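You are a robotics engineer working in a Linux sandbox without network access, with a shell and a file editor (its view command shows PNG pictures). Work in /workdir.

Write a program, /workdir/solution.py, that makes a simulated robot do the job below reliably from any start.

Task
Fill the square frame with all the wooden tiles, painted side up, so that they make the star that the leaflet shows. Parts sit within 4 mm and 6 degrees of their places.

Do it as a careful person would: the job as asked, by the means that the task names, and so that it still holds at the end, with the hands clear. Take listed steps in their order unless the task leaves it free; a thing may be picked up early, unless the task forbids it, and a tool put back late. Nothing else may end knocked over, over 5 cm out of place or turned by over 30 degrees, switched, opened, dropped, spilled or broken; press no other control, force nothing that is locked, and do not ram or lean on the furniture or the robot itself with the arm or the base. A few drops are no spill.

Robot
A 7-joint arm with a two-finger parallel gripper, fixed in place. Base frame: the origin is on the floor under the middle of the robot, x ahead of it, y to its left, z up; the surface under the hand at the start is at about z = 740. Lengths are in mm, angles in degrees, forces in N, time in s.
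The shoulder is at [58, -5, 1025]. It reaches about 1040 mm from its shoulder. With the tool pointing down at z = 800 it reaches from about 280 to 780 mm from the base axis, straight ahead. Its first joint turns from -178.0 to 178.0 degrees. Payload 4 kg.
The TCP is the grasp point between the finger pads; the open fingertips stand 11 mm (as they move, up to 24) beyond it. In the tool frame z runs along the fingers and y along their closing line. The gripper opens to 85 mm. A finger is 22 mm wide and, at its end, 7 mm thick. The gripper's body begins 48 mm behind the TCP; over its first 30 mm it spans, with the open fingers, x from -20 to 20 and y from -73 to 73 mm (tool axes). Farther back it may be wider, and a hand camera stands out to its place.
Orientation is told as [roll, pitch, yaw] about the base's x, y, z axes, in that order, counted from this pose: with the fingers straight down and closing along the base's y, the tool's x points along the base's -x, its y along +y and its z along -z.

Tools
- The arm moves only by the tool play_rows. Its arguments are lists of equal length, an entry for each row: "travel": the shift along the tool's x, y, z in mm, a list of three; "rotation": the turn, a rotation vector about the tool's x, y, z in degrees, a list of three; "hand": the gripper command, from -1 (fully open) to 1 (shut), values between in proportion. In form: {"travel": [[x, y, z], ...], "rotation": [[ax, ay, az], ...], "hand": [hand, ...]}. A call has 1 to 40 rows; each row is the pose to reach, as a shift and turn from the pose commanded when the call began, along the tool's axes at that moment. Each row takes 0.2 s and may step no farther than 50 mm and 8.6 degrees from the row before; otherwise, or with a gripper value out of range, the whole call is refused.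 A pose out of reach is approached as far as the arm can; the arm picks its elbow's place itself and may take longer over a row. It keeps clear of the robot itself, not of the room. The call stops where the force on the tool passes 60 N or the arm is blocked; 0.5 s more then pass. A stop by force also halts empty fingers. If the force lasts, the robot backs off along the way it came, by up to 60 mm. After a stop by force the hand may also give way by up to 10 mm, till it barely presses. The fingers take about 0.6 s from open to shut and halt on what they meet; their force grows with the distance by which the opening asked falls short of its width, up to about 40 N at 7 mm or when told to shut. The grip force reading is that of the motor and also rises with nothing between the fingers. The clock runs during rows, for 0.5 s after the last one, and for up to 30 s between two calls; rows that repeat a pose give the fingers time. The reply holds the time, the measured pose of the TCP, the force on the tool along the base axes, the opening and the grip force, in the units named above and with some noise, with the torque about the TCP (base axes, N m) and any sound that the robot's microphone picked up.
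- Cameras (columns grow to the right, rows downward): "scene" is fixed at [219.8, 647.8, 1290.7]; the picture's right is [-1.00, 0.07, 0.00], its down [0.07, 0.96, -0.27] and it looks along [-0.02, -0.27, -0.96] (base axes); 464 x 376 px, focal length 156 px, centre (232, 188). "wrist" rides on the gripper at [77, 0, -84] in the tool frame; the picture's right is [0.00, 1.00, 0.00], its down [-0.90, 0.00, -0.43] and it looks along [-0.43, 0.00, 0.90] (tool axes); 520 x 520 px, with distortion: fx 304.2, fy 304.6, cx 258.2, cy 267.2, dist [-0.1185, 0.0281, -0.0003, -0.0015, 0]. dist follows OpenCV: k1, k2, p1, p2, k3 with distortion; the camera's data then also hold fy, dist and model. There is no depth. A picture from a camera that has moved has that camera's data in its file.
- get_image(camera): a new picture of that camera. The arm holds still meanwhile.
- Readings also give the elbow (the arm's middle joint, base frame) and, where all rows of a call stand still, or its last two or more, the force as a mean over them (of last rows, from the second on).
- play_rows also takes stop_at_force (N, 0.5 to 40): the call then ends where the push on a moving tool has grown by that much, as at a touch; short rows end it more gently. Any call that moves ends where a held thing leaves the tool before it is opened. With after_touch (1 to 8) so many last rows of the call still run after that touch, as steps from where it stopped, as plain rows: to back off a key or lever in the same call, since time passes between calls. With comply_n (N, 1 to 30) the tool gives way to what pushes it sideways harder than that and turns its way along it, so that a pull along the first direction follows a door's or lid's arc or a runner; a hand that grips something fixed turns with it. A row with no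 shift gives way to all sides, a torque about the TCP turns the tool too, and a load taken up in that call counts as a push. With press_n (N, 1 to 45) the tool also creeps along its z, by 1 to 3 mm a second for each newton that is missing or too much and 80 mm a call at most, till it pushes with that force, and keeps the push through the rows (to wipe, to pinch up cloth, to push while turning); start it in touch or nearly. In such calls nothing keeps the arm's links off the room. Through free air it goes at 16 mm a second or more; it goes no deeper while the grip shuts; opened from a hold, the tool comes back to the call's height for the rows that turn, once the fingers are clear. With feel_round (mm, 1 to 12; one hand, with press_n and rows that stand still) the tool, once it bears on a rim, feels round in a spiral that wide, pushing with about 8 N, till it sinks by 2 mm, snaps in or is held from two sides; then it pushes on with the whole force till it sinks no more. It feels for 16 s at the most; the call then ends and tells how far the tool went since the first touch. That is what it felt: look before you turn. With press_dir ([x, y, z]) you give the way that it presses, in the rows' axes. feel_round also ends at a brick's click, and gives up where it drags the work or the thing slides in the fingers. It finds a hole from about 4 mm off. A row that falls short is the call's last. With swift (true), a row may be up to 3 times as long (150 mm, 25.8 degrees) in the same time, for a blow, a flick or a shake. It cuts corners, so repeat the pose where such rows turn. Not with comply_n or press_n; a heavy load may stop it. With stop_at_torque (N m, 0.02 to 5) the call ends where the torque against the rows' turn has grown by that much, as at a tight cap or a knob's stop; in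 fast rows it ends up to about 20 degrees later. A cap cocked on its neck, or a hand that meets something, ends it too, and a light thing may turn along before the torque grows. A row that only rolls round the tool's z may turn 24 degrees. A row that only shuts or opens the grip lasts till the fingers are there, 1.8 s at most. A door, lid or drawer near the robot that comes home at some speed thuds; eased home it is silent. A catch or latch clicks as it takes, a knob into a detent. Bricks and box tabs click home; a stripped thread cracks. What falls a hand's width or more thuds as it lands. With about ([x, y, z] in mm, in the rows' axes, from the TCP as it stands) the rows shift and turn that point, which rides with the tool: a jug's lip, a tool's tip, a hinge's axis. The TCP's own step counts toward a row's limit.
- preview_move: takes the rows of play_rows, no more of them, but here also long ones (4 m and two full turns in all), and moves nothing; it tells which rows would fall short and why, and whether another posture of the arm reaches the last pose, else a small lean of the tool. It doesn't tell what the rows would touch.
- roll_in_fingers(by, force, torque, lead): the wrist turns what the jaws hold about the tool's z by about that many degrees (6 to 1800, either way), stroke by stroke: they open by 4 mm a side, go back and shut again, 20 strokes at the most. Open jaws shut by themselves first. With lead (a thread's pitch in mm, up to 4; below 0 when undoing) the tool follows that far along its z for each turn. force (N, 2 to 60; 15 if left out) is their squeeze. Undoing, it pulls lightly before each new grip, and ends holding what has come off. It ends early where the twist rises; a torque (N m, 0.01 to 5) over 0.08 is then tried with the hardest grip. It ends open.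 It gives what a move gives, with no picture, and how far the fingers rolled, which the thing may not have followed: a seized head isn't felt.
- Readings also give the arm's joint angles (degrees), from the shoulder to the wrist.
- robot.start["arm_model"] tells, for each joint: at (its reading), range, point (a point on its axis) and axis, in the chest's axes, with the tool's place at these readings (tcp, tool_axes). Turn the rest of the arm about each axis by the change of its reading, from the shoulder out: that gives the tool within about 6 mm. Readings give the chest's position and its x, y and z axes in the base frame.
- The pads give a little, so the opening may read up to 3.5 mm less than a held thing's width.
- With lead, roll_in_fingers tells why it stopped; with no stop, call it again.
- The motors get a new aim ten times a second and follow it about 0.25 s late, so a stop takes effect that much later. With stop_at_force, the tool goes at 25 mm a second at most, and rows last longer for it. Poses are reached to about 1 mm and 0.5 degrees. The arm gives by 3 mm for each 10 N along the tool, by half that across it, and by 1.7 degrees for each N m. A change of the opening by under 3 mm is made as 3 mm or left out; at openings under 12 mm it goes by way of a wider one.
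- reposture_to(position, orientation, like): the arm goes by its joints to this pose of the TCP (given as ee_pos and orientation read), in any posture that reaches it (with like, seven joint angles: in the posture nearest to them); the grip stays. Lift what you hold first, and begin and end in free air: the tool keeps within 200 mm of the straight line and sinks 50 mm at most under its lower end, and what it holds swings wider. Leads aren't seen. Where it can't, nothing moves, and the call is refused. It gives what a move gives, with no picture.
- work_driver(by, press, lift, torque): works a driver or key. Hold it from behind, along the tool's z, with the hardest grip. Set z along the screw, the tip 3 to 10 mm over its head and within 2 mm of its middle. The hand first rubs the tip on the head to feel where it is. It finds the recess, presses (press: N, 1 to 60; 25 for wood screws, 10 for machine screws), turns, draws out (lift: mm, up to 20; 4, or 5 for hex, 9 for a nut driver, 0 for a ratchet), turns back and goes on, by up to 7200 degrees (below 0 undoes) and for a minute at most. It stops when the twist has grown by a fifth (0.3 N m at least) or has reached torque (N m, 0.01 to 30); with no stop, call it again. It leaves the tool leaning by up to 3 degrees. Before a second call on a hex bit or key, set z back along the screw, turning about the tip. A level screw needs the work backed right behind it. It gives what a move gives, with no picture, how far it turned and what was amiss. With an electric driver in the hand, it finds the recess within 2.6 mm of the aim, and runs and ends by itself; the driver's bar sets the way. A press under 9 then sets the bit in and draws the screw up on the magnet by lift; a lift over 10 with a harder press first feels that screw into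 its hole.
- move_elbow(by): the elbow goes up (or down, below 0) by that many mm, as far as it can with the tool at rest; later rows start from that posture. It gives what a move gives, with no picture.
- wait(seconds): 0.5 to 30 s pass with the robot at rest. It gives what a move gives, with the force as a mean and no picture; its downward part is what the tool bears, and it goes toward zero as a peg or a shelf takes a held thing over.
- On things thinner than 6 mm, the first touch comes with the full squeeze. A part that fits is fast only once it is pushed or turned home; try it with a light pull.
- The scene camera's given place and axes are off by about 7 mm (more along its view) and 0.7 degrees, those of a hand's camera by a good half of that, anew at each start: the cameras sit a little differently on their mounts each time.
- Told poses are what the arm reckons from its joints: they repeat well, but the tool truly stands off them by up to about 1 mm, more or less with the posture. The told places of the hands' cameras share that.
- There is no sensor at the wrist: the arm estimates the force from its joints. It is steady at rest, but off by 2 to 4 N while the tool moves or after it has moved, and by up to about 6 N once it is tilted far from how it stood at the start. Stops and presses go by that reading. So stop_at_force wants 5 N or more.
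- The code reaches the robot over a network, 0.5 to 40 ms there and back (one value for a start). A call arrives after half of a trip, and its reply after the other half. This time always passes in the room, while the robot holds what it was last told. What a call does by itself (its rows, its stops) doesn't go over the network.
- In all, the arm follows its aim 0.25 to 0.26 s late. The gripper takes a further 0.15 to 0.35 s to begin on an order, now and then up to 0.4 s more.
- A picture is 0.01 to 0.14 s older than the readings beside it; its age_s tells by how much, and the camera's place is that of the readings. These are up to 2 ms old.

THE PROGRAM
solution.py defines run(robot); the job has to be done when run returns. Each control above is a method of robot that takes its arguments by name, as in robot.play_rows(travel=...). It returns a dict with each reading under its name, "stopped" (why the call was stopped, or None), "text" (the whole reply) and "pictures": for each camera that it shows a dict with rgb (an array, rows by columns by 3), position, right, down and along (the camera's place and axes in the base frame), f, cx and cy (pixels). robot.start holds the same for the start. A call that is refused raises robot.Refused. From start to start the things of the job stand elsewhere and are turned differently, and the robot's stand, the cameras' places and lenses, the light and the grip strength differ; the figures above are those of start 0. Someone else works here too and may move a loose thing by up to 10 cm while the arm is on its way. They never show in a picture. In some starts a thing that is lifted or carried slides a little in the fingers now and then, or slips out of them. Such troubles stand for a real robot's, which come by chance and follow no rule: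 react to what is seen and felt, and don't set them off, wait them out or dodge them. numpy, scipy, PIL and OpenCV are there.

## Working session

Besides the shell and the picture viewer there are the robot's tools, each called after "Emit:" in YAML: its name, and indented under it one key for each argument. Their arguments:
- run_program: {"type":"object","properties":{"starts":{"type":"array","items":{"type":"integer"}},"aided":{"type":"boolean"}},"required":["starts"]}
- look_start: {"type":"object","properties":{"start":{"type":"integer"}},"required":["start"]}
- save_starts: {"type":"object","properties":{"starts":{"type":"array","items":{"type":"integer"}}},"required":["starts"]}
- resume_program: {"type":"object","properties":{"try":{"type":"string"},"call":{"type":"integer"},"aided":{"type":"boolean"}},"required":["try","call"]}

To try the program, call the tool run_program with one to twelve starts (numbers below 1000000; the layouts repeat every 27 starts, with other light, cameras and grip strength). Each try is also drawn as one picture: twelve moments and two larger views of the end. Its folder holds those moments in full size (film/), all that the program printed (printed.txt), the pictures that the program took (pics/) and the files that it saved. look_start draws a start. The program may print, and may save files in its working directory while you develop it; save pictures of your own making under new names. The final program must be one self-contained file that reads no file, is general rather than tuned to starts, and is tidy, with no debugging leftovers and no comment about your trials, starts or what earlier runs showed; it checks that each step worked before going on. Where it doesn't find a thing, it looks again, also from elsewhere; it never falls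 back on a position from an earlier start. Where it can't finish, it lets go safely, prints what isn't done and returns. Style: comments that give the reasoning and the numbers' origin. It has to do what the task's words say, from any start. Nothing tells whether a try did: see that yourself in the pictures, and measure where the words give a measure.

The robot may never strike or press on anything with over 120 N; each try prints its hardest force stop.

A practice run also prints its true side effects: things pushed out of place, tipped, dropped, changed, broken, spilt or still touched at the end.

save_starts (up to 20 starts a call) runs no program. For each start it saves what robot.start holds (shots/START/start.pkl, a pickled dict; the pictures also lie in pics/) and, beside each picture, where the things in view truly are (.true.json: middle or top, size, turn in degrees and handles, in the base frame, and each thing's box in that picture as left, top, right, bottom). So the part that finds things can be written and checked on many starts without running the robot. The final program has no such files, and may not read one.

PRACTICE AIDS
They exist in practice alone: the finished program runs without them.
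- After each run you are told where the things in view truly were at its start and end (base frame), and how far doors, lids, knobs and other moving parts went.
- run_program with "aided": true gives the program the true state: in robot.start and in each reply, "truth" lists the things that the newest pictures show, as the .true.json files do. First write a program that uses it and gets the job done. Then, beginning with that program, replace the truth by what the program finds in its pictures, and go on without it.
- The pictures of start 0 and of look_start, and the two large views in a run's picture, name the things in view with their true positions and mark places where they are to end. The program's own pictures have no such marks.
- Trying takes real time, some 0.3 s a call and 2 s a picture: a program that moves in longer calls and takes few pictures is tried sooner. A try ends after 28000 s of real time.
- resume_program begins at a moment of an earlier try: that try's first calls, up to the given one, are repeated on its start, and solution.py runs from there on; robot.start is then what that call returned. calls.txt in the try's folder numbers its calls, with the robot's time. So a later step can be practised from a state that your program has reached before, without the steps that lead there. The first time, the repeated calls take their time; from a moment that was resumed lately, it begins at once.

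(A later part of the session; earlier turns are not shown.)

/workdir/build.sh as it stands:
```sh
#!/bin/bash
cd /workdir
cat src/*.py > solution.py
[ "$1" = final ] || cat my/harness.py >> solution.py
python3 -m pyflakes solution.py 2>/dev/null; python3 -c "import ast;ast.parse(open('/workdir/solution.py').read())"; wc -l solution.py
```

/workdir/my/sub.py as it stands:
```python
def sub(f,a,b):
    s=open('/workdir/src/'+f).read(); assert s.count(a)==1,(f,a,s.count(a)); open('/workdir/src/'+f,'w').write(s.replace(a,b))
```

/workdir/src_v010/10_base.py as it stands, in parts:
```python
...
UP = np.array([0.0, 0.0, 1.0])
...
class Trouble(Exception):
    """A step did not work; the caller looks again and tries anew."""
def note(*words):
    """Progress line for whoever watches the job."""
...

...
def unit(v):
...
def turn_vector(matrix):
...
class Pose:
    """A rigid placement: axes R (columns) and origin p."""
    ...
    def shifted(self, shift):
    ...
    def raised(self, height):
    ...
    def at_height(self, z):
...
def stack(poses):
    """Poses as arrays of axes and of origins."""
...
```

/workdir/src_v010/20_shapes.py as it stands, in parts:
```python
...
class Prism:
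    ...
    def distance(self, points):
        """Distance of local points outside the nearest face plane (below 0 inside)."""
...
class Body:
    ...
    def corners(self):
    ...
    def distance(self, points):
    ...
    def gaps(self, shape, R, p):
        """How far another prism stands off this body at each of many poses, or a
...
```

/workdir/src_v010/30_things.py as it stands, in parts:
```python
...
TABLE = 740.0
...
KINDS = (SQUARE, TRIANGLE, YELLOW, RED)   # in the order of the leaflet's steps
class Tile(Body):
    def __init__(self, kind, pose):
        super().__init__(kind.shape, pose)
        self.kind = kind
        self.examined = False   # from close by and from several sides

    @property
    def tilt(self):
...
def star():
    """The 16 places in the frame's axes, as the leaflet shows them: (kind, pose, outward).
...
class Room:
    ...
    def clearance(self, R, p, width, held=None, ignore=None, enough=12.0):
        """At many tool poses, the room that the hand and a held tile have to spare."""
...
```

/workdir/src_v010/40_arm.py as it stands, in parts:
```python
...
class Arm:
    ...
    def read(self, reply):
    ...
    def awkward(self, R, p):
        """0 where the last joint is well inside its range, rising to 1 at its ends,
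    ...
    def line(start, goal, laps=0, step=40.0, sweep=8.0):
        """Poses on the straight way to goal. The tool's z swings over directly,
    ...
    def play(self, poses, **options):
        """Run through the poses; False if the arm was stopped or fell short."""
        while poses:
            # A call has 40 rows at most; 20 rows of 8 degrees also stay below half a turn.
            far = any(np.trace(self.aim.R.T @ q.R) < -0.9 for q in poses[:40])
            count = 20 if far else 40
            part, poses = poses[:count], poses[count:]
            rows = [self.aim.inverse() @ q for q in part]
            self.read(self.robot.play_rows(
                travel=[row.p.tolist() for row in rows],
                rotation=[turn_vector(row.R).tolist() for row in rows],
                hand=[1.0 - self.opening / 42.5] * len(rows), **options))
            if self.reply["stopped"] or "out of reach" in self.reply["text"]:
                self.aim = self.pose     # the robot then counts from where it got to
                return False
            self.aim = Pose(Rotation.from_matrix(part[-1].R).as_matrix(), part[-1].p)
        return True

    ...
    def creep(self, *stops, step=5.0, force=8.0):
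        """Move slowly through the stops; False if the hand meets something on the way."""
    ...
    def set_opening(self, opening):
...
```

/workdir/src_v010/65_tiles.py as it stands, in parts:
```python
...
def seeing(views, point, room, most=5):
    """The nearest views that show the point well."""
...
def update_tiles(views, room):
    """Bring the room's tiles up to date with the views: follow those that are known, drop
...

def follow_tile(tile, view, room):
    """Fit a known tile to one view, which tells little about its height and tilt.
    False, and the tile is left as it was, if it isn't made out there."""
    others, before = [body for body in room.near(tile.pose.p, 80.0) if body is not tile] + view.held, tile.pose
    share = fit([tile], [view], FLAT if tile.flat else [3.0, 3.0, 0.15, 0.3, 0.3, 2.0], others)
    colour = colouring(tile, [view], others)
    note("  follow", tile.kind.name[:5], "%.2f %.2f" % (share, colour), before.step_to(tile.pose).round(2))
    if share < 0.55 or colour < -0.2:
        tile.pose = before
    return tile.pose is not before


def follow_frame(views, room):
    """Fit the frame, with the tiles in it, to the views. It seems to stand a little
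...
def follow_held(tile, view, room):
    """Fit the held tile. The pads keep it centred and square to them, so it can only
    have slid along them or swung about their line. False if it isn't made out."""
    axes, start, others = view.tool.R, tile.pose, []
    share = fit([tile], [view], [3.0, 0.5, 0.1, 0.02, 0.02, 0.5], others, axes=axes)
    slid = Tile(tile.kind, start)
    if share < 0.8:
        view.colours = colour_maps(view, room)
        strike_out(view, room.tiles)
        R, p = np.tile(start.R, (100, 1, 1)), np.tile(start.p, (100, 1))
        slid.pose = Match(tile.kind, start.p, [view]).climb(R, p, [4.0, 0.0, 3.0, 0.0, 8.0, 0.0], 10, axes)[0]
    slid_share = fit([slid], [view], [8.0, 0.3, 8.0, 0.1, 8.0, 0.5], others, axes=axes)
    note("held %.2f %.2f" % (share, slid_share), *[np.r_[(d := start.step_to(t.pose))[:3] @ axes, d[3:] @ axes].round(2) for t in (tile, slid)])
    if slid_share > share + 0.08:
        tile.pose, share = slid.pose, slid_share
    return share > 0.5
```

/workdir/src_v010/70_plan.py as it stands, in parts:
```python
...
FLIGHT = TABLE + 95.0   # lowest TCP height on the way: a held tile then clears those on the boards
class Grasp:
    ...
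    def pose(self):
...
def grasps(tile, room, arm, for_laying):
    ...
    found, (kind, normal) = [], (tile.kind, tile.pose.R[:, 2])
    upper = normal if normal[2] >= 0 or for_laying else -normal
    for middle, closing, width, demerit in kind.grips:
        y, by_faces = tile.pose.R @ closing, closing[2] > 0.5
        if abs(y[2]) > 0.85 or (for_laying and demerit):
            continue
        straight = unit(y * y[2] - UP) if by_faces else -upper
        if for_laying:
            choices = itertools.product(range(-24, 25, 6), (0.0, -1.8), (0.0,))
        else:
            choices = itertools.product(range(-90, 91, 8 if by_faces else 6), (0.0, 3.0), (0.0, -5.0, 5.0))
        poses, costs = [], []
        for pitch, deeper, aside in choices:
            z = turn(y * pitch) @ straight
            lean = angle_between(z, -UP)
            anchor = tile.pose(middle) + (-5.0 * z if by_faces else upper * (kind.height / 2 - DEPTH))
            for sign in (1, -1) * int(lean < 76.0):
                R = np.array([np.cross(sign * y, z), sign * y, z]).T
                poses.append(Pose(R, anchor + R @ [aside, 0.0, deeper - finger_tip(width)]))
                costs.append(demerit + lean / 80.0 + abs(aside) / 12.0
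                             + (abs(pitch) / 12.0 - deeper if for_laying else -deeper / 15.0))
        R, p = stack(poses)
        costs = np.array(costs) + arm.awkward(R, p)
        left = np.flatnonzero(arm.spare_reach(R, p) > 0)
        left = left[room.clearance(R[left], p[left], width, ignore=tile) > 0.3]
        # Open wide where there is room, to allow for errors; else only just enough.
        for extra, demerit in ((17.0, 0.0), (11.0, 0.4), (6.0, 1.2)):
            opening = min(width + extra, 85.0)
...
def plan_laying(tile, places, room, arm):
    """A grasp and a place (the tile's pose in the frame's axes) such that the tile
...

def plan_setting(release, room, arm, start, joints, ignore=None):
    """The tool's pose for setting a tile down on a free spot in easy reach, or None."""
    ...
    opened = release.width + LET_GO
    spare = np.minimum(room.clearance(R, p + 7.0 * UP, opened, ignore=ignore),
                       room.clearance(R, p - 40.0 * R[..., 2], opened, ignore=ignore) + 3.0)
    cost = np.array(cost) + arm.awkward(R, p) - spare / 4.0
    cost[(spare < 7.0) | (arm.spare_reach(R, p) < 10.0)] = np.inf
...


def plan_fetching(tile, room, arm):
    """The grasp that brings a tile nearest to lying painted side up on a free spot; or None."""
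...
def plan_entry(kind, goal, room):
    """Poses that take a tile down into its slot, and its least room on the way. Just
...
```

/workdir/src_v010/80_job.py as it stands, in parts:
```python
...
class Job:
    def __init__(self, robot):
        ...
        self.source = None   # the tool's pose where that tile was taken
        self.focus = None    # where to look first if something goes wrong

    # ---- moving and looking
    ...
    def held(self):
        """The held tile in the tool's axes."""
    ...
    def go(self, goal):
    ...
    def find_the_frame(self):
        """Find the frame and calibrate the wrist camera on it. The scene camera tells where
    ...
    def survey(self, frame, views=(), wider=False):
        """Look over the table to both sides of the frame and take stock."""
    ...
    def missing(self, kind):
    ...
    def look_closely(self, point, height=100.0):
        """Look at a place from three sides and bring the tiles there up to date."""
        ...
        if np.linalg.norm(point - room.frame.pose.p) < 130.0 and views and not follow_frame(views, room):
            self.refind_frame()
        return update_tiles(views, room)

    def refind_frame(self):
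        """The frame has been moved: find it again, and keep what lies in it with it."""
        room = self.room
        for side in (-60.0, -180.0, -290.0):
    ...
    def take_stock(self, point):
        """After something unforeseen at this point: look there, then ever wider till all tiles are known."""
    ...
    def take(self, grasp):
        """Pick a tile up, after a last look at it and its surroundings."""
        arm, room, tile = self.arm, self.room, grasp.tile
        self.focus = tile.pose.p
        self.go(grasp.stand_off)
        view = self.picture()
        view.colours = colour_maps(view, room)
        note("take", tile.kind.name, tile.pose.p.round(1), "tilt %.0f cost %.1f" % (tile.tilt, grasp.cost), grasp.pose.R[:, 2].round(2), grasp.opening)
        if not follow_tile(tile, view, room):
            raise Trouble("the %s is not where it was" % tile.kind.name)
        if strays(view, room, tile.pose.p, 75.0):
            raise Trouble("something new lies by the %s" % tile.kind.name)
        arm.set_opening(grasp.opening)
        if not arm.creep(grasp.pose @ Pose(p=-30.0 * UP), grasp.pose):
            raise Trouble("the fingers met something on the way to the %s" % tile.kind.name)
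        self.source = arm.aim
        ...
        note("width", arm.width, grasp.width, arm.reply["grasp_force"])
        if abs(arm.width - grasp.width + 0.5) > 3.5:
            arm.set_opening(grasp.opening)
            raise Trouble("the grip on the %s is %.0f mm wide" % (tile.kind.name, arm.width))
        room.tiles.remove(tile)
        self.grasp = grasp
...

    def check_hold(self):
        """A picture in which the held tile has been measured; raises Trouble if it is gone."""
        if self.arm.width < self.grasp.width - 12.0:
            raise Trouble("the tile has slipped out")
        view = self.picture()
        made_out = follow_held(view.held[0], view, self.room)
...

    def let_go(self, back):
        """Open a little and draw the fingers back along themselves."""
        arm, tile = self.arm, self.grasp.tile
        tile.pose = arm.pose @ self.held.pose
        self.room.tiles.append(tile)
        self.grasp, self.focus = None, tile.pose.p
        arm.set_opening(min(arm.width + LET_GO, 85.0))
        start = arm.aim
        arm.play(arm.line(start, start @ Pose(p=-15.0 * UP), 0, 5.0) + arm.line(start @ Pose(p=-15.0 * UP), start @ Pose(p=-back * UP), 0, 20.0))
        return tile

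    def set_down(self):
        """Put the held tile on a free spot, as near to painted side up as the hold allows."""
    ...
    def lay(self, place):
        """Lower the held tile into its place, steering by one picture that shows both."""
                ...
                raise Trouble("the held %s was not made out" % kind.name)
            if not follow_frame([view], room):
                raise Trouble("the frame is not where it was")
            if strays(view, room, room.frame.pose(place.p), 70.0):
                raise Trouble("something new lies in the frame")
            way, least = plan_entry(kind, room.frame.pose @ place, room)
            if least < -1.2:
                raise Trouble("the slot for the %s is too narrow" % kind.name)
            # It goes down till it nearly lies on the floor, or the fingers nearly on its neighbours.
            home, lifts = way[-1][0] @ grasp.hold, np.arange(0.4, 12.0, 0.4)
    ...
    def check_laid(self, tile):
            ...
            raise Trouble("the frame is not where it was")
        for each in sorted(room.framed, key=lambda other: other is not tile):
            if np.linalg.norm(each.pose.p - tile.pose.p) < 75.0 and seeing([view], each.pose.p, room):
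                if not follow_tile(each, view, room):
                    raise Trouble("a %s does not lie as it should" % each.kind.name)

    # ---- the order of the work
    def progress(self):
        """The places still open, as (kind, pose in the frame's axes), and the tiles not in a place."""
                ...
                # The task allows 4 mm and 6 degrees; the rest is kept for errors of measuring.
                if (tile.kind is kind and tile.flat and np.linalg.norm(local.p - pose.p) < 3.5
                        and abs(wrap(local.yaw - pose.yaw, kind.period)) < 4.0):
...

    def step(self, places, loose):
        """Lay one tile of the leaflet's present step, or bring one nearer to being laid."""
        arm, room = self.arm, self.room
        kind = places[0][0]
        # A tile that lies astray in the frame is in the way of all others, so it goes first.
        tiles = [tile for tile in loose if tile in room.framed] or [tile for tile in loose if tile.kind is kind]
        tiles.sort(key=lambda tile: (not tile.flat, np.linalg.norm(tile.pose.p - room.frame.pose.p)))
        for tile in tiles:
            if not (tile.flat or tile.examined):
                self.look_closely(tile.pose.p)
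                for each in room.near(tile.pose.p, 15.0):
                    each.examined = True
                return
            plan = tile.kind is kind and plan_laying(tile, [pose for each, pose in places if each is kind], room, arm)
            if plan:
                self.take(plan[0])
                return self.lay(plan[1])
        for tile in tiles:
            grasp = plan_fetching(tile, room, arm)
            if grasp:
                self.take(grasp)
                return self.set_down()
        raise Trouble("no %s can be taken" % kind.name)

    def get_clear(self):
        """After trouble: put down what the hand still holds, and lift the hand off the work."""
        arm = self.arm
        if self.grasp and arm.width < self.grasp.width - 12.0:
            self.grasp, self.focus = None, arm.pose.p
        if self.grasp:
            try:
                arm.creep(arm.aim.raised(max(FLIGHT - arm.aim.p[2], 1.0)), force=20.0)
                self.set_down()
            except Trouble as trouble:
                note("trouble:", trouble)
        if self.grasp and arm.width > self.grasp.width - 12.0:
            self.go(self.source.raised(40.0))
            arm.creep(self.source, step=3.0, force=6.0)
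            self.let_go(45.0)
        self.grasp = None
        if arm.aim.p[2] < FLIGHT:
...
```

```bash
cd /workdir && cat > /tmp/e1.py <<'EOF'
exec(open('my/sub.py').read())
# --- things
sub('30_things.py', """        self.examined = False   # from close by and from several sides
""", """        self.examined = False   # from close by and from several sides, since it last moved
        self.mishaps = 0        # failed tries to take or lay it
        self.crowds = False     # it lies in its place, but leaves a neighbour too little room
""")
# --- arm
sub('40_arm.py', """            self.read(self.robot.play_rows(
                travel=[row.p.tolist() for row in rows],
                rotation=[turn_vector(row.R).tolist() for row in rows],
                hand=[1.0 - self.opening / 42.5] * len(rows), **options))
""", """            try:
                self.read(self.robot.play_rows(
                    travel=[row.p.tolist() for row in rows],
                    rotation=[turn_vector(row.R).tolist() for row in rows],
                    hand=[1.0 - self.opening / 42.5] * len(rows), **options))
            except self.robot.Refused as refusal:
                raise Trouble("a move was refused: %s" % refusal) from refusal
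""")
# --- tiles
sub('65_tiles.py', '''def follow_tile(tile, view, room):
    """Fit a known tile to one view, which tells little about its height and tilt.
    False, and the tile is left as it was, if it isn't made out there."""''',
'''def follow_tile(tile, view, room, least_share=0.55):
    """Fit a known tile to one view, which tells little about its height and tilt.
    False, and the tile is left as it was, if it isn't made out there."""''')
sub('65_tiles.py', "if share < 0.55 or colour < -0.2:", "if share < least_share or colour < -0.2:")
sub('65_tiles.py', "    if slid_share > share + 0.08:\n", "    # With more freedom a fit is always a little better, so only a clear gain shows a slide.\n    if slid_share > share + 0.15:\n")
# --- plan
sub('70_plan.py', "itertools.product(range(-24, 25, 6), (0.0, -1.8), (0.0,))", "itertools.product(range(-12, 13, 6), (0.0, -1.8), (0.0,))")
sub('70_plan.py', """        costs = np.array(costs) + arm.awkward(R, p)
        left""", """        # After a mishap the choice is shaken up, so as not to repeat it.
        costs = costs + arm.awkward(R, p) + np.random.default_rng(tile.mishaps).uniform(0, tile.mishaps, len(p))
        left""")
sub('70_plan.py', '''def plan_setting(release''', '''def way_out(R):
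    """The way in which the opened fingers first leave a tile, at one pose or many: back along
    themselves, but level where one of them lies under the tile and would lift it."""
    return np.where(np.abs(R[..., 2, 1:2]) > 0.4, unit(-R[..., 2] * [1, 1, 1e-3]), -R[..., 2])


def plan_setting(release''')
sub('70_plan.py', """    spare = np.minimum(room.clearance(R, p + 7.0 * UP, opened, ignore=ignore),
                       room.clearance(R, p - 40.0 * R[..., 2], opened, ignore=ignore) + 3.0)
""", """    out = p + 20.0 * way_out(R)
    spare = np.minimum.reduce([room.clearance(R, stop + 7.0 * UP, opened, ignore=ignore)
                               for stop in (p, out, out - 25.0 * R[..., 2] - 4.0 * UP)])
""")
# --- job
sub('80_job.py', """            self.refind_frame()
        return update_tiles(views, room)
""", """            self.refind_frame()
        unexplained = update_tiles(views, room)
        for tile in room.tiles:
            tile.examined |= height < 150.0 and np.linalg.norm((tile.pose.p - point)[:2]) < 25.0
        return unexplained
""")
sub('80_job.py', """        self.focus = tile.pose.p
        self.go(grasp.stand_off)
""", """        self.focus, self.subject = tile.pose.p, tile
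        self.go(grasp.stand_off)
""")
sub('80_job.py', """        self.focus = None    # where to look first if something goes wrong
""", """        self.subject = None  # the tile that is being worked on
        self.focus = None    # where to look first if something goes wrong
""")
sub('80_job.py', """        if abs(arm.width - grasp.width + 0.5) > 3.5:
            arm.set_opening(grasp.opening)
            raise Trouble("the grip on the %s is %.0f mm wide" % (tile.kind.name, arm.width))
""", """        if abs(arm.width - grasp.width + 0.5) > 3.5:
            arm.set_opening(grasp.opening)
            raise Trouble("the fingers did not close on the %s as they should" % tile.kind.name)
""")
sub('80_job.py', '''        """Open a little and draw the fingers back along themselves."""
        arm, tile = self.arm, self.grasp.tile
        tile.pose = arm.pose @ self.held.pose
''', '''        """Open a little and draw the fingers back, slowly while they are beside the tile."""
        arm, tile = self.arm, self.grasp.tile
        tile.pose, tile.examined, tile.crowds = arm.pose @ self.held.pose, False, False
''')
sub('80_job.py', """        start = arm.aim
        arm.play(arm.line(start, start @ Pose(p=-15.0 * UP), 0, 5.0) + arm.line(start @ Pose(p=-15.0 * UP), start @ Pose(p=-back * UP), 0, 20.0))
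        return tile
""", """        out = arm.aim.shifted(20.0 * way_out(arm.aim.R))
        arm.play(arm.line(arm.aim, out, 0, 5.0) + arm.line(out, out @ Pose(p=(20.0 - back) * UP), 0, 20.0))
        return tile
""")
sub('80_job.py', """            if not follow_frame([view], room):
                raise Trouble("the frame is not where it was")
            if strays""", """            if not follow_frame([view], room):
                self.refind_frame()
                continue
            if strays""")
sub('80_job.py', """            if least < -1.2:
                raise Trouble""", """            # The bevel pushes neighbours aside by a little. One that crowds in more is laid anew.
            if least < -1.2 - grasp.tile.mishaps / 2:
                raise Trouble""")
sub('80_job.py', """        for each in sorted(room.framed, key=lambda other: other is not tile):
            if np.linalg.norm(each.pose.p - tile.pose.p) < 75.0 and seeing([view], each.pose.p, room):
                if not follow_tile(each, view, room):
                    raise Trouble("a %s does not lie as it should" % each.kind.name)
""", """        if not follow_tile(tile, view, room):
            raise Trouble("the %s does not lie as it should" % tile.kind.name)
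        # Neighbours are partly hidden, so it takes a clear fit to show that one has moved.
        for other in room.framed:
            if other is not tile and np.linalg.norm(other.pose.p - tile.pose.p) < 75.0 and seeing([view], other.pose.p, room):
                other.examined &= not follow_tile(other, view, room, 0.75)
""")
s=open('src/80_job.py').read()
i=s.index("    def step(self")
s=s[:i]+'''    def step(self, places, loose):
        """Lay one tile of the leaflet's present step, or bring one nearer to being laid."""
        arm, room = self.arm, self.room
        kind = places[0][0]
        # A tile that lies astray in the frame is in the way of all others, so it goes first.
        tiles = [tile for tile in loose if tile in room.framed] or [tile for tile in loose if tile.kind is kind]
        if not tiles:
            raise Trouble("a %s is missing" % kind.name)
        tiles.sort(key=lambda tile: (tile.mishaps, not tile.flat, np.linalg.norm(tile.pose.p - room.frame.pose.p)))
        for tile in tiles:
            if not tile.examined and (not tile.flat or tile in room.framed):
                self.look_closely(tile.pose.p)
                tile.examined = True
                return
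            plan = tile.kind is kind and plan_laying(tile, [pose for each, pose in places if each is kind], room, arm)
            if plan:
                self.take(plan[0])
                return self.lay(plan[1])
        # If none of them can be gripped at all, what stands next to them is cleared away, the tallest first.
        beside = [other for other in room.tiles if other not in tiles and min(other.distance(tile.pose.p) for tile in tiles) < 45.0]
        for tile in tiles + sorted(beside, key=lambda other: -other.corners[:, 2].max()):
            grasp = plan_fetching(tile, room, arm)
            if grasp:
                self.take(grasp)
                return self.set_down()
        self.focus = tiles[0].pose.p
        raise Trouble("no %s can be taken" % tiles[0].kind.name)

    def empty_hand(self):
        """Put down what the hand still holds: on a free spot, or else where it came from."""
        arm = self.arm
        if self.holding():
            try:
                arm.creep(arm.aim.raised(max(FLIGHT - arm.aim.p[2], 1.0)), force=20.0)
                self.set_down()
            except Trouble as trouble:
                note("trouble:", trouble)
        if self.holding():
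            self.go(self.source.raised(40.0))
            arm.creep(self.source, step=3.0, force=6.0)
            self.take_stock(self.let_go(45.0).pose.p)

    def recover(self):
        """After trouble: empty the hand, lift it off the work and look at what has happened."""
        arm = self.arm
        point = arm.pose.p if self.grasp and not self.holding() else self.focus
        if self.subject:
            self.subject.mishaps += 1
        self.subject = None
        self.empty_hand()
        if arm.aim.p[2] < FLIGHT:
            arm.creep(arm.aim @ Pose(p=-40.0 * UP), force=20.0)
        self.take_stock(point)

    def work(self):
        frame, views = self.find_the_frame()
        self.focus = frame.pose.p
        self.survey(frame, views)
        if any(self.missing(kind) for kind in KINDS):
            self.survey(frame, wider=True)
        troubles, upset = 0, False
        # 16 tiles take some 25 steps; the rest is for mishaps.
        for _ in range(100):
            try:
                if upset:
                    self.recover()
                upset, self.subject = False, None
                places, loose = self.progress()
                if places:
                    self.step(places, loose)
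                    continue
                self.look_closely(self.room.frame.pose.p, 130.0)
                if not self.progress()[0]:
                    return
            except Trouble as trouble:
                note("TROUBLE:", trouble)
                troubles, upset = troubles + 1, True
                if troubles > 20:
                    raise

    def withdraw(self):
        """End with an empty hand, well over the work."""
        arm = self.arm
        try:
            self.empty_hand()
        except Trouble as trouble:
            note("trouble:", trouble)
        if self.holding():
            # With no way to a good place, the tile is let down on what lies under it.
            arm.creep(arm.aim.at_height(TABLE + 15.0), step=3.0, force=6.0)
            self.let_go(45.0)
        arm.creep(arm.aim.at_height(max(arm.aim.p[2], TABLE + 150.0)), step=20.0, force=20.0)


def run(robot):
    job = Job(robot)
    for part in (job.work, job.withdraw):
        try:
            part()
        except Trouble as trouble:
            print("Stopped:", trouble)
    places = job.progress()[0] if job.room else list(star())
    print("Not laid: " + ", ".join(place[0].name for place in places) if places else "The star is complete.")
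'''
open('src/80_job.py','w').write(s)
sub('80_job.py', '''    def check_hold(self):
        """A picture in which the held tile has been measured; raises Trouble if it is gone."""
        if self.arm.width < self.grasp.width - 12.0:
            raise Trouble("the tile has slipped out")
''', '''    def holding(self):
        """Is a tile in the hand? The fingers are told to shut, so they do once it has slipped out."""
        if self.grasp and self.arm.width < self.grasp.width - 12.0:
            self.grasp, self.focus = None, self.arm.pose.p
        return bool(self.grasp)

    def check_hold(self):
        """A picture in which the held tile has been measured; raises Trouble if it is gone."""
        if not self.holding():
            raise Trouble("the tile has slipped out")
''')
sub('80_job.py', """        point = arm.pose.p if self.grasp and not self.holding() else self.focus
        if self.subject:
            self.subject.mishaps += 1
        self.subject = None
""", """        if self.subject:
            self.subject.mishaps += 1
        self.subject = None
        point = self.focus if self.holding() or not self.grasp else None
""")
EOF
python3 /tmp/e1.py && grep -n "holding" src/80_job.py; grep -n -B3 -A12 "left the tool" runs/010_*/log.txt | cut -c1-170 | head -40
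```

```text
183:    def holding(self):
191:        if not self.holding():
331:        if self.holding():
337:        if self.holding():
348:        point = self.focus if self.holding() or not self.grasp else None
387:        if self.holding():
```

```bash
cd /workdir && cat > /tmp/e2.py <<'EOF'
exec(open('my/sub.py').read())
sub('80_job.py', """        point = self.focus if self.holding() or not self.grasp else None
""", """        self.holding()
        point = self.focus
""")
sub('80_job.py', """            way, least = plan_entry(kind, room.frame.pose @ place, room)
            # The bevel pushes neighbours aside by a little. One that crowds in more is laid anew.
            if least < -1.2 - grasp.tile.mishaps / 2:
                raise Trouble""", """            goal = room.frame.pose @ place
            way, least = plan_entry(kind, goal, room)
            if least < -1.2:
                # That is more than the bevel pushes aside. If it is so a second time, after
                # a closer look, the neighbour that crowds in most has to be laid anew.
                if grasp.tile.mishaps and room.framed:
                    min(room.framed, key=lambda other: other.gaps(kind.shape, *stack([goal]))[0]).crowds = True
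                raise Trouble""")
sub('80_job.py', "if (tile.kind is kind and tile.flat and np", "if (tile.kind is kind and tile.flat and not tile.crowds and np")
EOF
python3 /tmp/e2.py && ./build.sh && sed -n 150,290p src/80_job.py
```

```text
1839 solution.py
                self.survey(self.room.frame, wider=wider)

    # ---- handling tiles

    def take(self, grasp):
        """Pick a tile up, after a last look at it and its surroundings."""
        arm, room, tile = self.arm, self.room, grasp.tile
        self.focus, self.subject = tile.pose.p, tile
        self.go(grasp.stand_off)
        view = self.picture()
        view.colours = colour_maps(view, room)
        note("take", tile.kind.name, tile.pose.p.round(1), "tilt %.0f cost %.1f" % (tile.tilt, grasp.cost), grasp.pose.R[:, 2].round(2), grasp.opening)
        if not follow_tile(tile, view, room):
            raise Trouble("the %s is not where it was" % tile.kind.name)
        if strays(view, room, tile.pose.p, 75.0):
            raise Trouble("something new lies by the %s" % tile.kind.name)
        arm.set_opening(grasp.opening)
        if not arm.creep(grasp.pose @ Pose(p=-30.0 * UP), grasp.pose):
            raise Trouble("the fingers met something on the way to the %s" % tile.kind.name)
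        self.source = arm.aim
        # The fingers centre the tile between them, wherever along them it lies.
        grasp.hold = grasp.hold @ Pose(p=grasp.pose.local(arm.pose.p) * [1, 0, 1])
        arm.set_opening(0.0)
        note("width", arm.width, grasp.width, arm.reply["grasp_force"])
        if abs(arm.width - grasp.width + 0.5) > 3.5:
            arm.set_opening(grasp.opening)
            raise Trouble("the fingers did not close on the %s as they should" % tile.kind.name)
        room.tiles.remove(tile)
        self.grasp = grasp
        lifted = arm.aim.raised(20.0)
        if not arm.creep(lifted, force=15.0) or not arm.play(arm.line(lifted, lifted.raised(20.0), 0, 10.0)):
            raise Trouble("the %s did not come up" % tile.kind.name)

    def holding(self):
        """Is a tile in the hand? The fingers are told to shut, so they do once it has slipped out."""
        if self.grasp and self.arm.width < self.grasp.width - 12.0:
            self.grasp, self.focus = None, self.arm.pose.p
        return bool(self.grasp)

    def check_hold(self):
        """A picture in which the held tile has been measured; raises Trouble if it is gone."""
        if not self.holding():
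            raise Trouble("the tile has slipped out")
        view = self.picture()
        made_out = follow_held(view.held[0], view, self.room)
        if made_out:
            self.grasp.hold = view.held[0].pose.inverse() @ view.tool
        return view, made_out

    def let_go(self, back):
        """Open a little and draw the fingers back, slowly while they are beside the tile."""
        arm, tile = self.arm, self.grasp.tile
        tile.pose, tile.examined, tile.crowds = arm.pose @ self.held.pose, False, False
        self.room.tiles.append(tile)
        self.grasp, self.focus = None, tile.pose.p
        arm.set_opening(min(arm.width + LET_GO, 85.0))
        out = arm.aim.shifted(20.0 * way_out(arm.aim.R))
        arm.play(arm.line(arm.aim, out, 0, 5.0) + arm.line(out, out @ Pose(p=(20.0 - back) * UP), 0, 20.0))
        return tile

    def set_down(self):
        """Put the held tile on a free spot, as near to painted side up as the hold allows."""
        arm, room, grasp = self.arm, self.room, self.grasp
        self.check_hold()
        release = Release(grasp.tile.kind, grasp.hold, grasp.width)
        pose = plan_setting(release, room, arm, arm.aim, arm.joints)
        if pose is None:
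            raise Trouble("no free spot for the %s" % grasp.tile.kind.name)
        note("set down", pose.p.round(), "fall %.0f cost %.1f" % (release.fall, release.cost), release.down.round(2))
        self.go(pose.raised(30.0))
        arm.creep(pose.raised(10.0))
        touched = not arm.creep(pose.raised(0.5), step=2.0)
        note("  touched", touched, (arm.pose.p - pose.p).round(1))
        self.take_stock(self.let_go(45.0).pose.p)

    def lay(self, place):
        """Lower the held tile into its place, steering by one picture that shows both."""
        arm, room, grasp = self.arm, self.room, self.grasp
        kind = grasp.tile.kind
        for attempt in range(4):
            self.go((room.frame.pose @ place @ grasp.hold).raised(hover_height(room) + 3.0 * attempt))
            view, made_out = self.check_hold()
            self.focus = room.frame.pose.p
            if not made_out:
                raise Trouble("the held %s was not made out" % kind.name)
            if not follow_frame([view], room):
                self.refind_frame()
                continue
            if strays(view, room, room.frame.pose(place.p), 70.0):
                raise Trouble("something new lies in the frame")
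            goal = room.frame.pose @ place
            way, least = plan_entry(kind, goal, room)
            if least < -1.2:
                # That is more than the bevel pushes aside. If it is so a second time, after
                # a closer look, the neighbour that crowds in most has to be laid anew.
                if grasp.tile.mishaps and room.framed:
                    min(room.framed, key=lambda other: other.gaps(kind.shape, *stack([goal]))[0]).crowds = True
                raise Trouble("the slot for the %s is too narrow" % kind.name)
            # It goes down till it nearly lies on the floor, or the fingers nearly on its neighbours.
            home, lifts = way[-1][0] @ grasp.hold, np.arange(0.4, 12.0, 0.4)
            clear = np.minimum(*[room.clearance(*stack([home.raised(z) for z in lifts]), grasp.width + more) for more in (0.0, LET_GO)])
            lift = lifts[np.argmax(clear > 0.6)]
            if lift > 5.5 or clear.max() <= 0.6:
                raise Trouble("the %s sits too deep in the fingers" % kind.name)
            stops = []
            for (pose, height), (before, _) in zip(way, way[:1] + way):
                stops += [(each @ grasp.hold).raised(max(height, lift + 2.0)) for each in (before, pose)]
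            stops.append(home.raised(lift))
            arm.creep(stops[0].at_height(arm.aim.p[2]), stops[0], step=3.0)
            error = stops[0].step_to(arm.pose)
            entered = arm.creep(*stops[1:], step=1.6, force=9.0)
            high = (arm.pose @ self.held.pose).p[2] - way[-1][0].p[2]
            note("lay", kind.name, "least %.1f lift %.1f" % (least, lift), "err", error.round(2), stops[-1].step_to(arm.pose).round(2), entered, "high %.1f" % high, arm.force)
            if entered and high < lift + 3.0:
                break
            arm.creep(arm.aim.at_height(stops[0].p[2] + 5.0), force=20.0)
        else:
            raise Trouble("the %s does not go in" % kind.name)
        tile = self.let_go(65.0)
        tile.pose = way[-1][0]
        self.check_laid(tile)

    def check_laid(self, tile):
        """Measure the tile just laid and those that it may have pushed."""
        room = self.room
        self.arm.set_opening(85.0)
        view = self.picture()
        view.colours = colour_maps(view, room)
        if not follow_frame([view], room):
            raise Trouble("the frame is not where it was")
        if not follow_tile(tile, view, room):
            raise Trouble("the %s does not lie as it should" % tile.kind.name)
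        # Neighbours are partly hidden, so it takes a clear fit to show that one has moved.
        for other in room.framed:
            if other is not tile and np.linalg.norm(other.pose.p - tile.pose.p) < 75.0 and seeing([view], other.pose.p, room):
                other.examined &= not follow_tile(other, view, room, 0.75)

    # ---- the order of the work

    def progress(self):
        """The places still open, as (kind, pose in the frame's axes), and the tiles not in a place."""
```

Emit:
run_program:
  starts: [58,64,69,75,76,77]

```text
start 58: the program ran to its end; ended at 3276 s after 1669 calls; force stops 0; side effects: none; picture: runs/011_start58/film.png
truly, at the start (base frame, mm): square tile frame middle [423.0, 465.0, 748.0], turned -45.0 degrees; square tile middle [24.0, 647.0, 764.0], turned -63.0 degrees; square tile middle [298.0, 619.0, 764.0], turned -38.0 degrees; square tile middle [578.0, 120.0, 764.0], turned -52.0 degrees; square tile middle [621.0, 334.0, 764.0], turned -168.0 degrees; triangle tile middle [226.0, 476.0, 764.0], turned -107.0 degrees; triangle tile middle [228.0, 683.0, 764.0], turned 112.0 degrees; triangle tile middle [569.0, 233.0, 764.0], turned 40.0 degrees; triangle tile middle [770.0, 218.0, 756.0], turned 71.0 degrees; diamond tile middle [130.0, 580.0, 766.0], turned -50.0 degrees; diamond tile middle [153.0, 793.0, 766.0], turned -22.0 degrees; diamond tile middle [458.0, 259.0, 766.0], turned -53.0 degrees; diamond tile middle [687.0, 103.0, 756.0], turned 17.0 degrees; diamond tile middle [115.0, 697.0, 769.0], turned -49.0 degrees; diamond tile middle [246.0, 568.0, 769.0], turned -49.0 degrees; diamond tile middle [518.0, 189.0, 769.0], turned -45.0 degrees
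truly, at the end (base frame, mm): square tile frame middle [422.0, 466.0, 748.0], turned -46.0 degrees; square tile middle [421.0, 386.0, 755.0], turned -46.0 degrees; square tile middle [344.0, 469.0, 755.0], turned -45.0 degrees; square tile middle [502.0, 466.0, 755.0], turned -136.0 degrees; square tile middle [423.0, 547.0, 755.0], turned -136.0 degrees; triangle tile middle [466.0, 421.0, 755.0], turned -45.0 degrees; triangle tile middle [378.0, 512.0, 755.0], turned 133.0 degrees; triangle tile middle [468.0, 511.0, 755.0], turned 45.0 degrees; triangle tile middle [641.0, 217.0, 764.0], turned -110.0 degrees; diamond tile middle [130.0, 580.0, 766.0], turned -50.0 degrees; diamond tile middle [153.0, 793.0, 766.0], turned -22.0 degrees; diamond tile middle [459.0, 259.0, 766.0], turned -53.0 degrees; diamond tile middle [687.0, 103.0, 756.0], turned 17.0 degrees; diamond tile middle [115.0, 697.0, 769.0], turned -49.0 degrees; diamond tile middle [246.0, 568.0, 769.0], turned -49.0 degrees; diamond tile middle [519.0, 189.0, 769.0], turned -46.0 degrees
Stopped: a white triangle is missing
Not laid: white triangle, yellow diamond, yellow diamond, yellow diamond, yellow diamond, red diamond, red diamond, red diamond, red diamond
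t 3276.2 cpu 367 troubles 21 [221 416] a white triangle is missing|[302 572] a white triangle is missing|[368 704] the fingers did not close on the green square as they should|[444 852] a white triangle is missing|[504 971] a white triangle is missing|[570 1106] the fingers did not close on the green square as they should|[637 1239] the fingers did not close on the green square as they should|[721 1393] a white triangle is mi

start 64: the program ran to its end; ended at 501 s after 245 calls; force stops 0; side effects: none; picture: runs/011_start64/film.png
truly, at the start (base frame, mm): square tile frame middle [494.0, 465.0, 748.0], turned -45.0 degrees; square tile middle [99.0, 631.0, 762.0], turned 171.0 degrees; square tile middle [399.0, 607.0, 764.0], turned 147.0 degrees; square tile middle [652.0, 109.0, 764.0], turned -78.0 degrees; square tile middle [708.0, 339.0, 764.0], turned 131.0 degrees; triangle tile middle [333.0, 472.0, 756.0], turned -15.0 degrees; triangle tile middle [318.0, 719.0, 764.0], turned -65.0 degrees; triangle tile middle [670.0, 232.0, 764.0], turned 36.0 degrees; triangle tile middle [784.0, 203.0, 764.0], turned 35.0 degrees; diamond tile middle [153.0, 572.0, 756.0], turned 141.0 degrees; diamond tile middle [243.0, 757.0, 766.0], turned -42.0 degrees; diamond tile middle [476.0, 272.0, 756.0], turned -75.0 degrees; diamond tile middle [730.0, 162.0, 766.0], turned -56.0 degrees; diamond tile middle [184.0, 706.0, 769.0], turned 116.0 degrees; diamond tile middle [332.0, 580.0, 769.0], turned -46.0 degrees; diamond tile middle [616.0, 191.0, 769.0], turned -48.0 degrees
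truly, at the end (base frame, mm): square tile frame middle [493.0, 465.0, 748.0], turned -45.0 degrees; square tile middle [574.0, 465.0, 755.0], turned 135.0 degrees; square tile middle [493.0, 385.0, 755.0], turned 135.0 degrees; square tile middle [413.0, 465.0, 755.0], turned -45.0 degrees; square tile middle [493.0, 546.0, 755.0], turned 135.0 degrees; triangle tile middle [249.0, 533.0, 764.0], turned -36.0 degrees; triangle tile middle [538.0, 420.0, 755.0], turned -45.0 degrees; triangle tile middle [538.0, 511.0, 755.0], turned 45.0 degrees; triangle tile middle [448.0, 510.0, 755.0], turned 135.0 degrees; diamond tile middle [153.0, 572.0, 756.0], turned 141.0 degrees; diamond tile middle [243.0, 757.0, 766.0], turned -42.0 degrees; diamond tile middle [476.0, 272.0, 756.0], turned -75.0 degrees; diamond tile middle [730.0, 162.0, 766.0], turned -56.0 degrees; diamond tile middle [185.0, 706.0, 769.0], turned 116.0 degrees; diamond tile middle [332.0, 580.0, 769.0], turned -46.0 degrees; diamond tile middle [616.0, 191.0, 769.0], turned -48.0 degrees
Stopped: no white triangle can be taken
Not laid: white triangle, yellow diamond, yellow diamond, yellow diamond, yellow diamond, red diamond, red diamond, red diamond, red diamond
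t 501.4 cpu 92 troubles 21 [233 438] no white triangle can be taken|[234 442] no white triangle can be taken|[235 447] no white triangle can be taken|[236 450] no white triangle can be taken|[237 453] no white triangle can be taken|[238 456] no white triangle can be taken|[239 460] no white triangle can be taken|[240 463] no white triangle can be taken|[241 466] no white triangle can be taken|[242 470] no white triangle can

start 69: the program ran to its end; ended at 1992 s after 1045 calls; force stops 0; side effects: none; picture: runs/011_start69/film.png
truly, at the start (base frame, mm): square tile frame middle [352.0, 465.0, 748.0], turned -45.0 degrees; square tile middle [-12.0, 627.0, 764.0], turned -98.0 degrees; square tile middle [235.0, 653.0, 764.0], turned -102.0 degrees; square tile middle [535.0, 122.0, 764.0], turned -48.0 degrees; square tile middle [523.0, 365.0, 764.0], turned 150.0 degrees; triangle tile middle [139.0, 430.0, 756.0], turned -103.0 degrees; triangle tile middle [122.0, 631.0, 764.0], turned 43.0 degrees; triangle tile middle [502.0, 268.0, 764.0], turned 95.0 degrees; triangle tile middle [635.0, 222.0, 764.0], turned 43.0 degrees; diamond tile middle [74.0, 583.0, 766.0], turned -51.0 degrees; diamond tile middle [133.0, 820.0, 756.0], turned -48.0 degrees; diamond tile middle [405.0, 252.0, 766.0], turned -49.0 degrees; diamond tile middle [587.0, 174.0, 766.0], turned -48.0 degrees; diamond tile middle [61.0, 700.0, 769.0], turned -49.0 degrees; diamond tile middle [191.0, 570.0, 769.0], turned -49.0 degrees; diamond tile middle [411.0, 135.0, 756.0], turned -57.0 degrees
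truly, at the end (base frame, mm): square tile frame middle [352.0, 465.0, 748.0], turned -45.0 degrees; square tile middle [353.0, 384.0, 755.0], turned -135.0 degrees; square tile middle [352.0, 546.0, 755.0], turned -135.0 degrees; square tile middle [433.0, 466.0, 755.0], turned -45.0 degrees; square tile middle [272.0, 465.0, 755.0], turned 135.0 degrees; triangle tile middle [307.0, 420.0, 755.0], turned -135.0 degrees; triangle tile middle [398.0, 510.0, 755.0], turned 46.0 degrees; triangle tile middle [307.0, 510.0, 755.0], turned 135.0 degrees; triangle tile middle [398.0, 420.0, 755.0], turned -45.0 degrees; diamond tile middle [369.0, 424.0, 758.0], turned -89.0 degrees; diamond tile middle [393.0, 482.0, 758.0], turned 1.0 degrees; diamond tile middle [312.0, 448.0, 758.0], turned 0.0 degrees; diamond tile middle [336.0, 506.0, 758.0], turned -89.0 degrees; diamond tile middle [370.0, 505.0, 761.0], turned -134.0 degrees; diamond tile middle [393.0, 449.0, 761.0], turned -44.0 degrees; diamond tile middle [335.0, 424.0, 761.0], turned -135.0 degrees
The star is complete.
t 1991.8 cpu 133 troubles 3 [69 133] the arm did not get there: stopped in row 5: the held thing left the tool; the commanded pose is now the measured one|[197 372] something new lies by the yellow diamond|[962 1826] the arm did not get there: stopped in row 9: the held thing left the tool; the commanded pose is now the measured one

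start 75: the program ran to its end; ended at 3515 s after 1867 calls; force stops 0; side effects: none; picture: runs/011_start75/film.png
truly, at the start (base frame, mm): square tile frame middle [562.0, 188.0, 748.0], turned -81.0 degrees; square tile middle [422.0, 585.0, 764.0], turned -52.0 degrees; square tile middle [616.0, 350.0, 764.0], turned -69.0 degrees; square tile middle [469.0, -241.0, 764.0], turned -85.0 degrees; square tile middle [601.0, -55.0, 764.0], turned 42.0 degrees; triangle tile middle [466.0, 376.0, 764.0], turned 12.0 degrees; triangle tile middle [666.0, 473.0, 756.0], turned -9.0 degrees; triangle tile middle [523.0, -141.0, 764.0], turned 7.0 degrees; triangle tile middle [608.0, -222.0, 764.0], turned 6.0 degrees; diamond tile middle [393.0, 470.0, 756.0], turned -92.0 degrees; diamond tile middle [594.0, 577.0, 766.0], turned -83.0 degrees; diamond tile middle [416.0, -6.0, 764.0], turned -86.0 degrees; diamond tile middle [541.0, -232.0, 766.0], turned -86.0 degrees; diamond tile middle [522.0, 568.0, 769.0], turned -87.0 degrees; diamond tile middle [544.0, 386.0, 769.0], turned -87.0 degrees; diamond tile middle [456.0, -150.0, 769.0], turned -78.0 degrees
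truly, at the end (base frame, mm): square tile frame middle [560.0, 188.0, 748.0], turned -81.0 degrees; square tile middle [496.0, 236.0, 755.0], turned -81.0 degrees; square tile middle [608.0, 253.0, 755.0], turned -81.0 degrees; square tile middle [625.0, 141.0, 755.0], turned -81.0 degrees; square tile middle [512.0, 123.0, 755.0], turned 9.0 degrees; triangle tile middle [497.0, 178.0, 755.0], turned -171.0 degrees; triangle tile middle [569.0, 125.0, 755.0], turned -81.0 degrees; triangle tile middle [551.0, 252.0, 755.0], turned 99.0 degrees; diamond tile middle [603.0, 178.0, 758.0], turned 144.0 degrees; diamond tile middle [517.0, 199.0, 758.0], turned -36.0 degrees; diamond tile middle [549.0, 146.0, 758.0], turned -126.0 degrees; diamond tile middle [571.0, 231.0, 758.0], turned -126.0 degrees; diamond tile middle [597.0, 211.0, 761.0], turned -171.0 degrees; diamond tile middle [537.0, 226.0, 761.0], turned -81.0 degrees; diamond tile middle [582.0, 151.0, 761.0], turned -81.0 degrees; diamond tile middle [510.0, 426.0, 772.0], turned -90.0 degrees
Not laid: red diamond
t 3515.1 cpu 200 troubles 4 [55 107] the arm did not get there: stopped in row 10: the held thing left the tool; the commanded pose is now the measured one|[242 449] the arm did not get there: stopped in row 9: the held thing left the tool; the commanded pose is now the measured one|[321 601] the fingers did not close on the yellow diamond as they should|[1419 2665] the arm did not get there: stopped in row 8: the held thing

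start 76: the program ran to its end; ended at 641 s after 363 calls; force stops 0; side effects: none; picture: runs/011_start76/film.png
truly, at the start (base frame, mm): square tile frame middle [431.0, 475.0, 748.0], turned 37.0 degrees; square tile middle [22.0, 660.0, 764.0], turned 136.0 degrees; square tile middle [332.0, 612.0, 764.0], turned 149.0 degrees; square tile middle [606.0, 122.0, 764.0], turned -48.0 degrees; square tile middle [579.0, 356.0, 764.0], turned -41.0 degrees; triangle tile middle [178.0, 496.0, 764.0], turned 172.0 degrees; triangle tile middle [242.0, 689.0, 764.0], turned 155.0 degrees; triangle tile middle [589.0, 235.0, 764.0], turned 44.0 degrees; triangle tile middle [754.0, 188.0, 760.0], turned -86.0 degrees; diamond tile middle [131.0, 577.0, 766.0], turned -54.0 degrees; diamond tile middle [162.0, 816.0, 758.0], turned 25.0 degrees; diamond tile middle [414.0, 285.0, 761.0], turned 90.0 degrees; diamond tile middle [658.0, 174.0, 766.0], turned -48.0 degrees; diamond tile middle [124.0, 694.0, 769.0], turned -53.0 degrees; diamond tile middle [246.0, 557.0, 769.0], turned -53.0 degrees; diamond tile middle [481.0, 198.0, 769.0], turned -111.0 degrees
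truly, at the end (base frame, mm): square tile frame middle [432.0, 476.0, 748.0], turned 37.0 degrees; square tile middle [511.0, 464.0, 755.0], turned 127.0 degrees; square tile middle [420.0, 396.0, 755.0], turned 127.0 degrees; square tile middle [443.0, 556.0, 755.0], turned -53.0 degrees; square tile middle [352.0, 487.0, 755.0], turned -53.0 degrees; triangle tile middle [381.0, 437.0, 755.0], turned -143.0 degrees; triangle tile middle [393.0, 526.0, 755.0], turned 127.0 degrees; triangle tile middle [483.0, 514.0, 755.0], turned 37.0 degrees; triangle tile middle [470.0, 425.0, 755.0], turned -53.0 degrees; diamond tile middle [420.0, 517.0, 758.0], turned -98.0 degrees; diamond tile middle [162.0, 816.0, 758.0], turned 25.0 degrees; diamond tile middle [443.0, 433.0, 758.0], turned 82.0 degrees; diamond tile middle [474.0, 486.0, 758.0], turned -8.0 degrees; diamond tile middle [124.0, 694.0, 769.0], turned -53.0 degrees; diamond tile middle [246.0, 557.0, 769.0], turned -53.0 degrees; diamond tile middle [481.0, 198.0, 769.0], turned -111.0 degrees
Stopped: no yellow diamond can be taken
Not laid: yellow diamond, red diamond, red diamond, red diamond, red diamond
t 641.1 cpu 48 troubles 21 [242 439] no yellow diamond can be taken|[248 449] no yellow diamond can be taken|[254 459] no yellow diamond can be taken|[260 469] no yellow diamond can be taken|[266 479] no yellow diamond can be taken|[272 489] no yellow diamond can be taken|[278 499] no yellow diamond can be taken|[284 509] no yellow diamond can be taken|[290 519] no yellow diamond can be taken|[296 530] no yellow diamond can

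start 77: the program ran to its end; ended at 847 s after 460 calls; force stops 0; side effects: none; picture: runs/011_start77/film.png
truly, at the start (base frame, mm): square tile frame middle [428.0, 465.0, 748.0], turned -128.0 degrees; square tile middle [6.0, 655.0, 758.0], turned -101.0 degrees; square tile middle [249.0, 517.0, 764.0], turned -145.0 degrees; square tile middle [612.0, 64.0, 764.0], turned -168.0 degrees; square tile middle [596.0, 311.0, 764.0], turned 65.0 degrees; triangle tile middle [189.0, 541.0, 764.0], turned -36.0 degrees; triangle tile middle [285.0, 756.0, 748.0], turned 112.0 degrees; triangle tile middle [574.0, 212.0, 764.0], turned 46.0 degrees; triangle tile middle [750.0, 234.0, 752.0], turned -6.0 degrees; diamond tile middle [117.0, 560.0, 764.0], turned -160.0 degrees; diamond tile middle [182.0, 779.0, 766.0], turned -140.0 degrees; diamond tile middle [367.0, 265.0, 756.0], turned 45.0 degrees; diamond tile middle [645.0, 153.0, 766.0], turned -46.0 degrees; diamond tile middle [101.0, 703.0, 769.0], turned 44.0 degrees; diamond tile middle [266.0, 587.0, 769.0], turned -46.0 degrees; diamond tile middle [528.0, 163.0, 769.0], turned -39.0 degrees
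truly, at the end (base frame, mm): square tile frame middle [428.0, 465.0, 748.0], turned -128.0 degrees; square tile middle [508.0, 476.0, 755.0], turned -128.0 degrees; square tile middle [418.0, 545.0, 755.0], turned -128.0 degrees; square tile middle [348.0, 455.0, 755.0], turned -128.0 degrees; square tile middle [438.0, 385.0, 755.0], turned 52.0 degrees; triangle tile middle [479.0, 426.0, 755.0], turned -38.0 degrees; triangle tile middle [377.0, 505.0, 755.0], turned 142.0 degrees; triangle tile middle [467.0, 516.0, 755.0], turned 52.0 degrees; triangle tile middle [389.0, 415.0, 755.0], turned -127.0 degrees; diamond tile middle [466.0, 487.0, 758.0], turned -172.0 degrees; diamond tile middle [390.0, 444.0, 758.0], turned -173.0 degrees; diamond tile middle [407.0, 503.0, 758.0], turned -82.0 degrees; diamond tile middle [450.0, 427.0, 758.0], turned -82.0 degrees; diamond tile middle [440.0, 507.0, 761.0], turned 53.0 degrees; diamond tile middle [470.0, 453.0, 761.0], turned -38.0 degrees; diamond tile middle [417.0, 424.0, 761.0], turned -127.0 degrees
The star is complete.
t 846.5 cpu 55 troubles 1 [222 406] the fingers did not close on the white triangle as they should
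```

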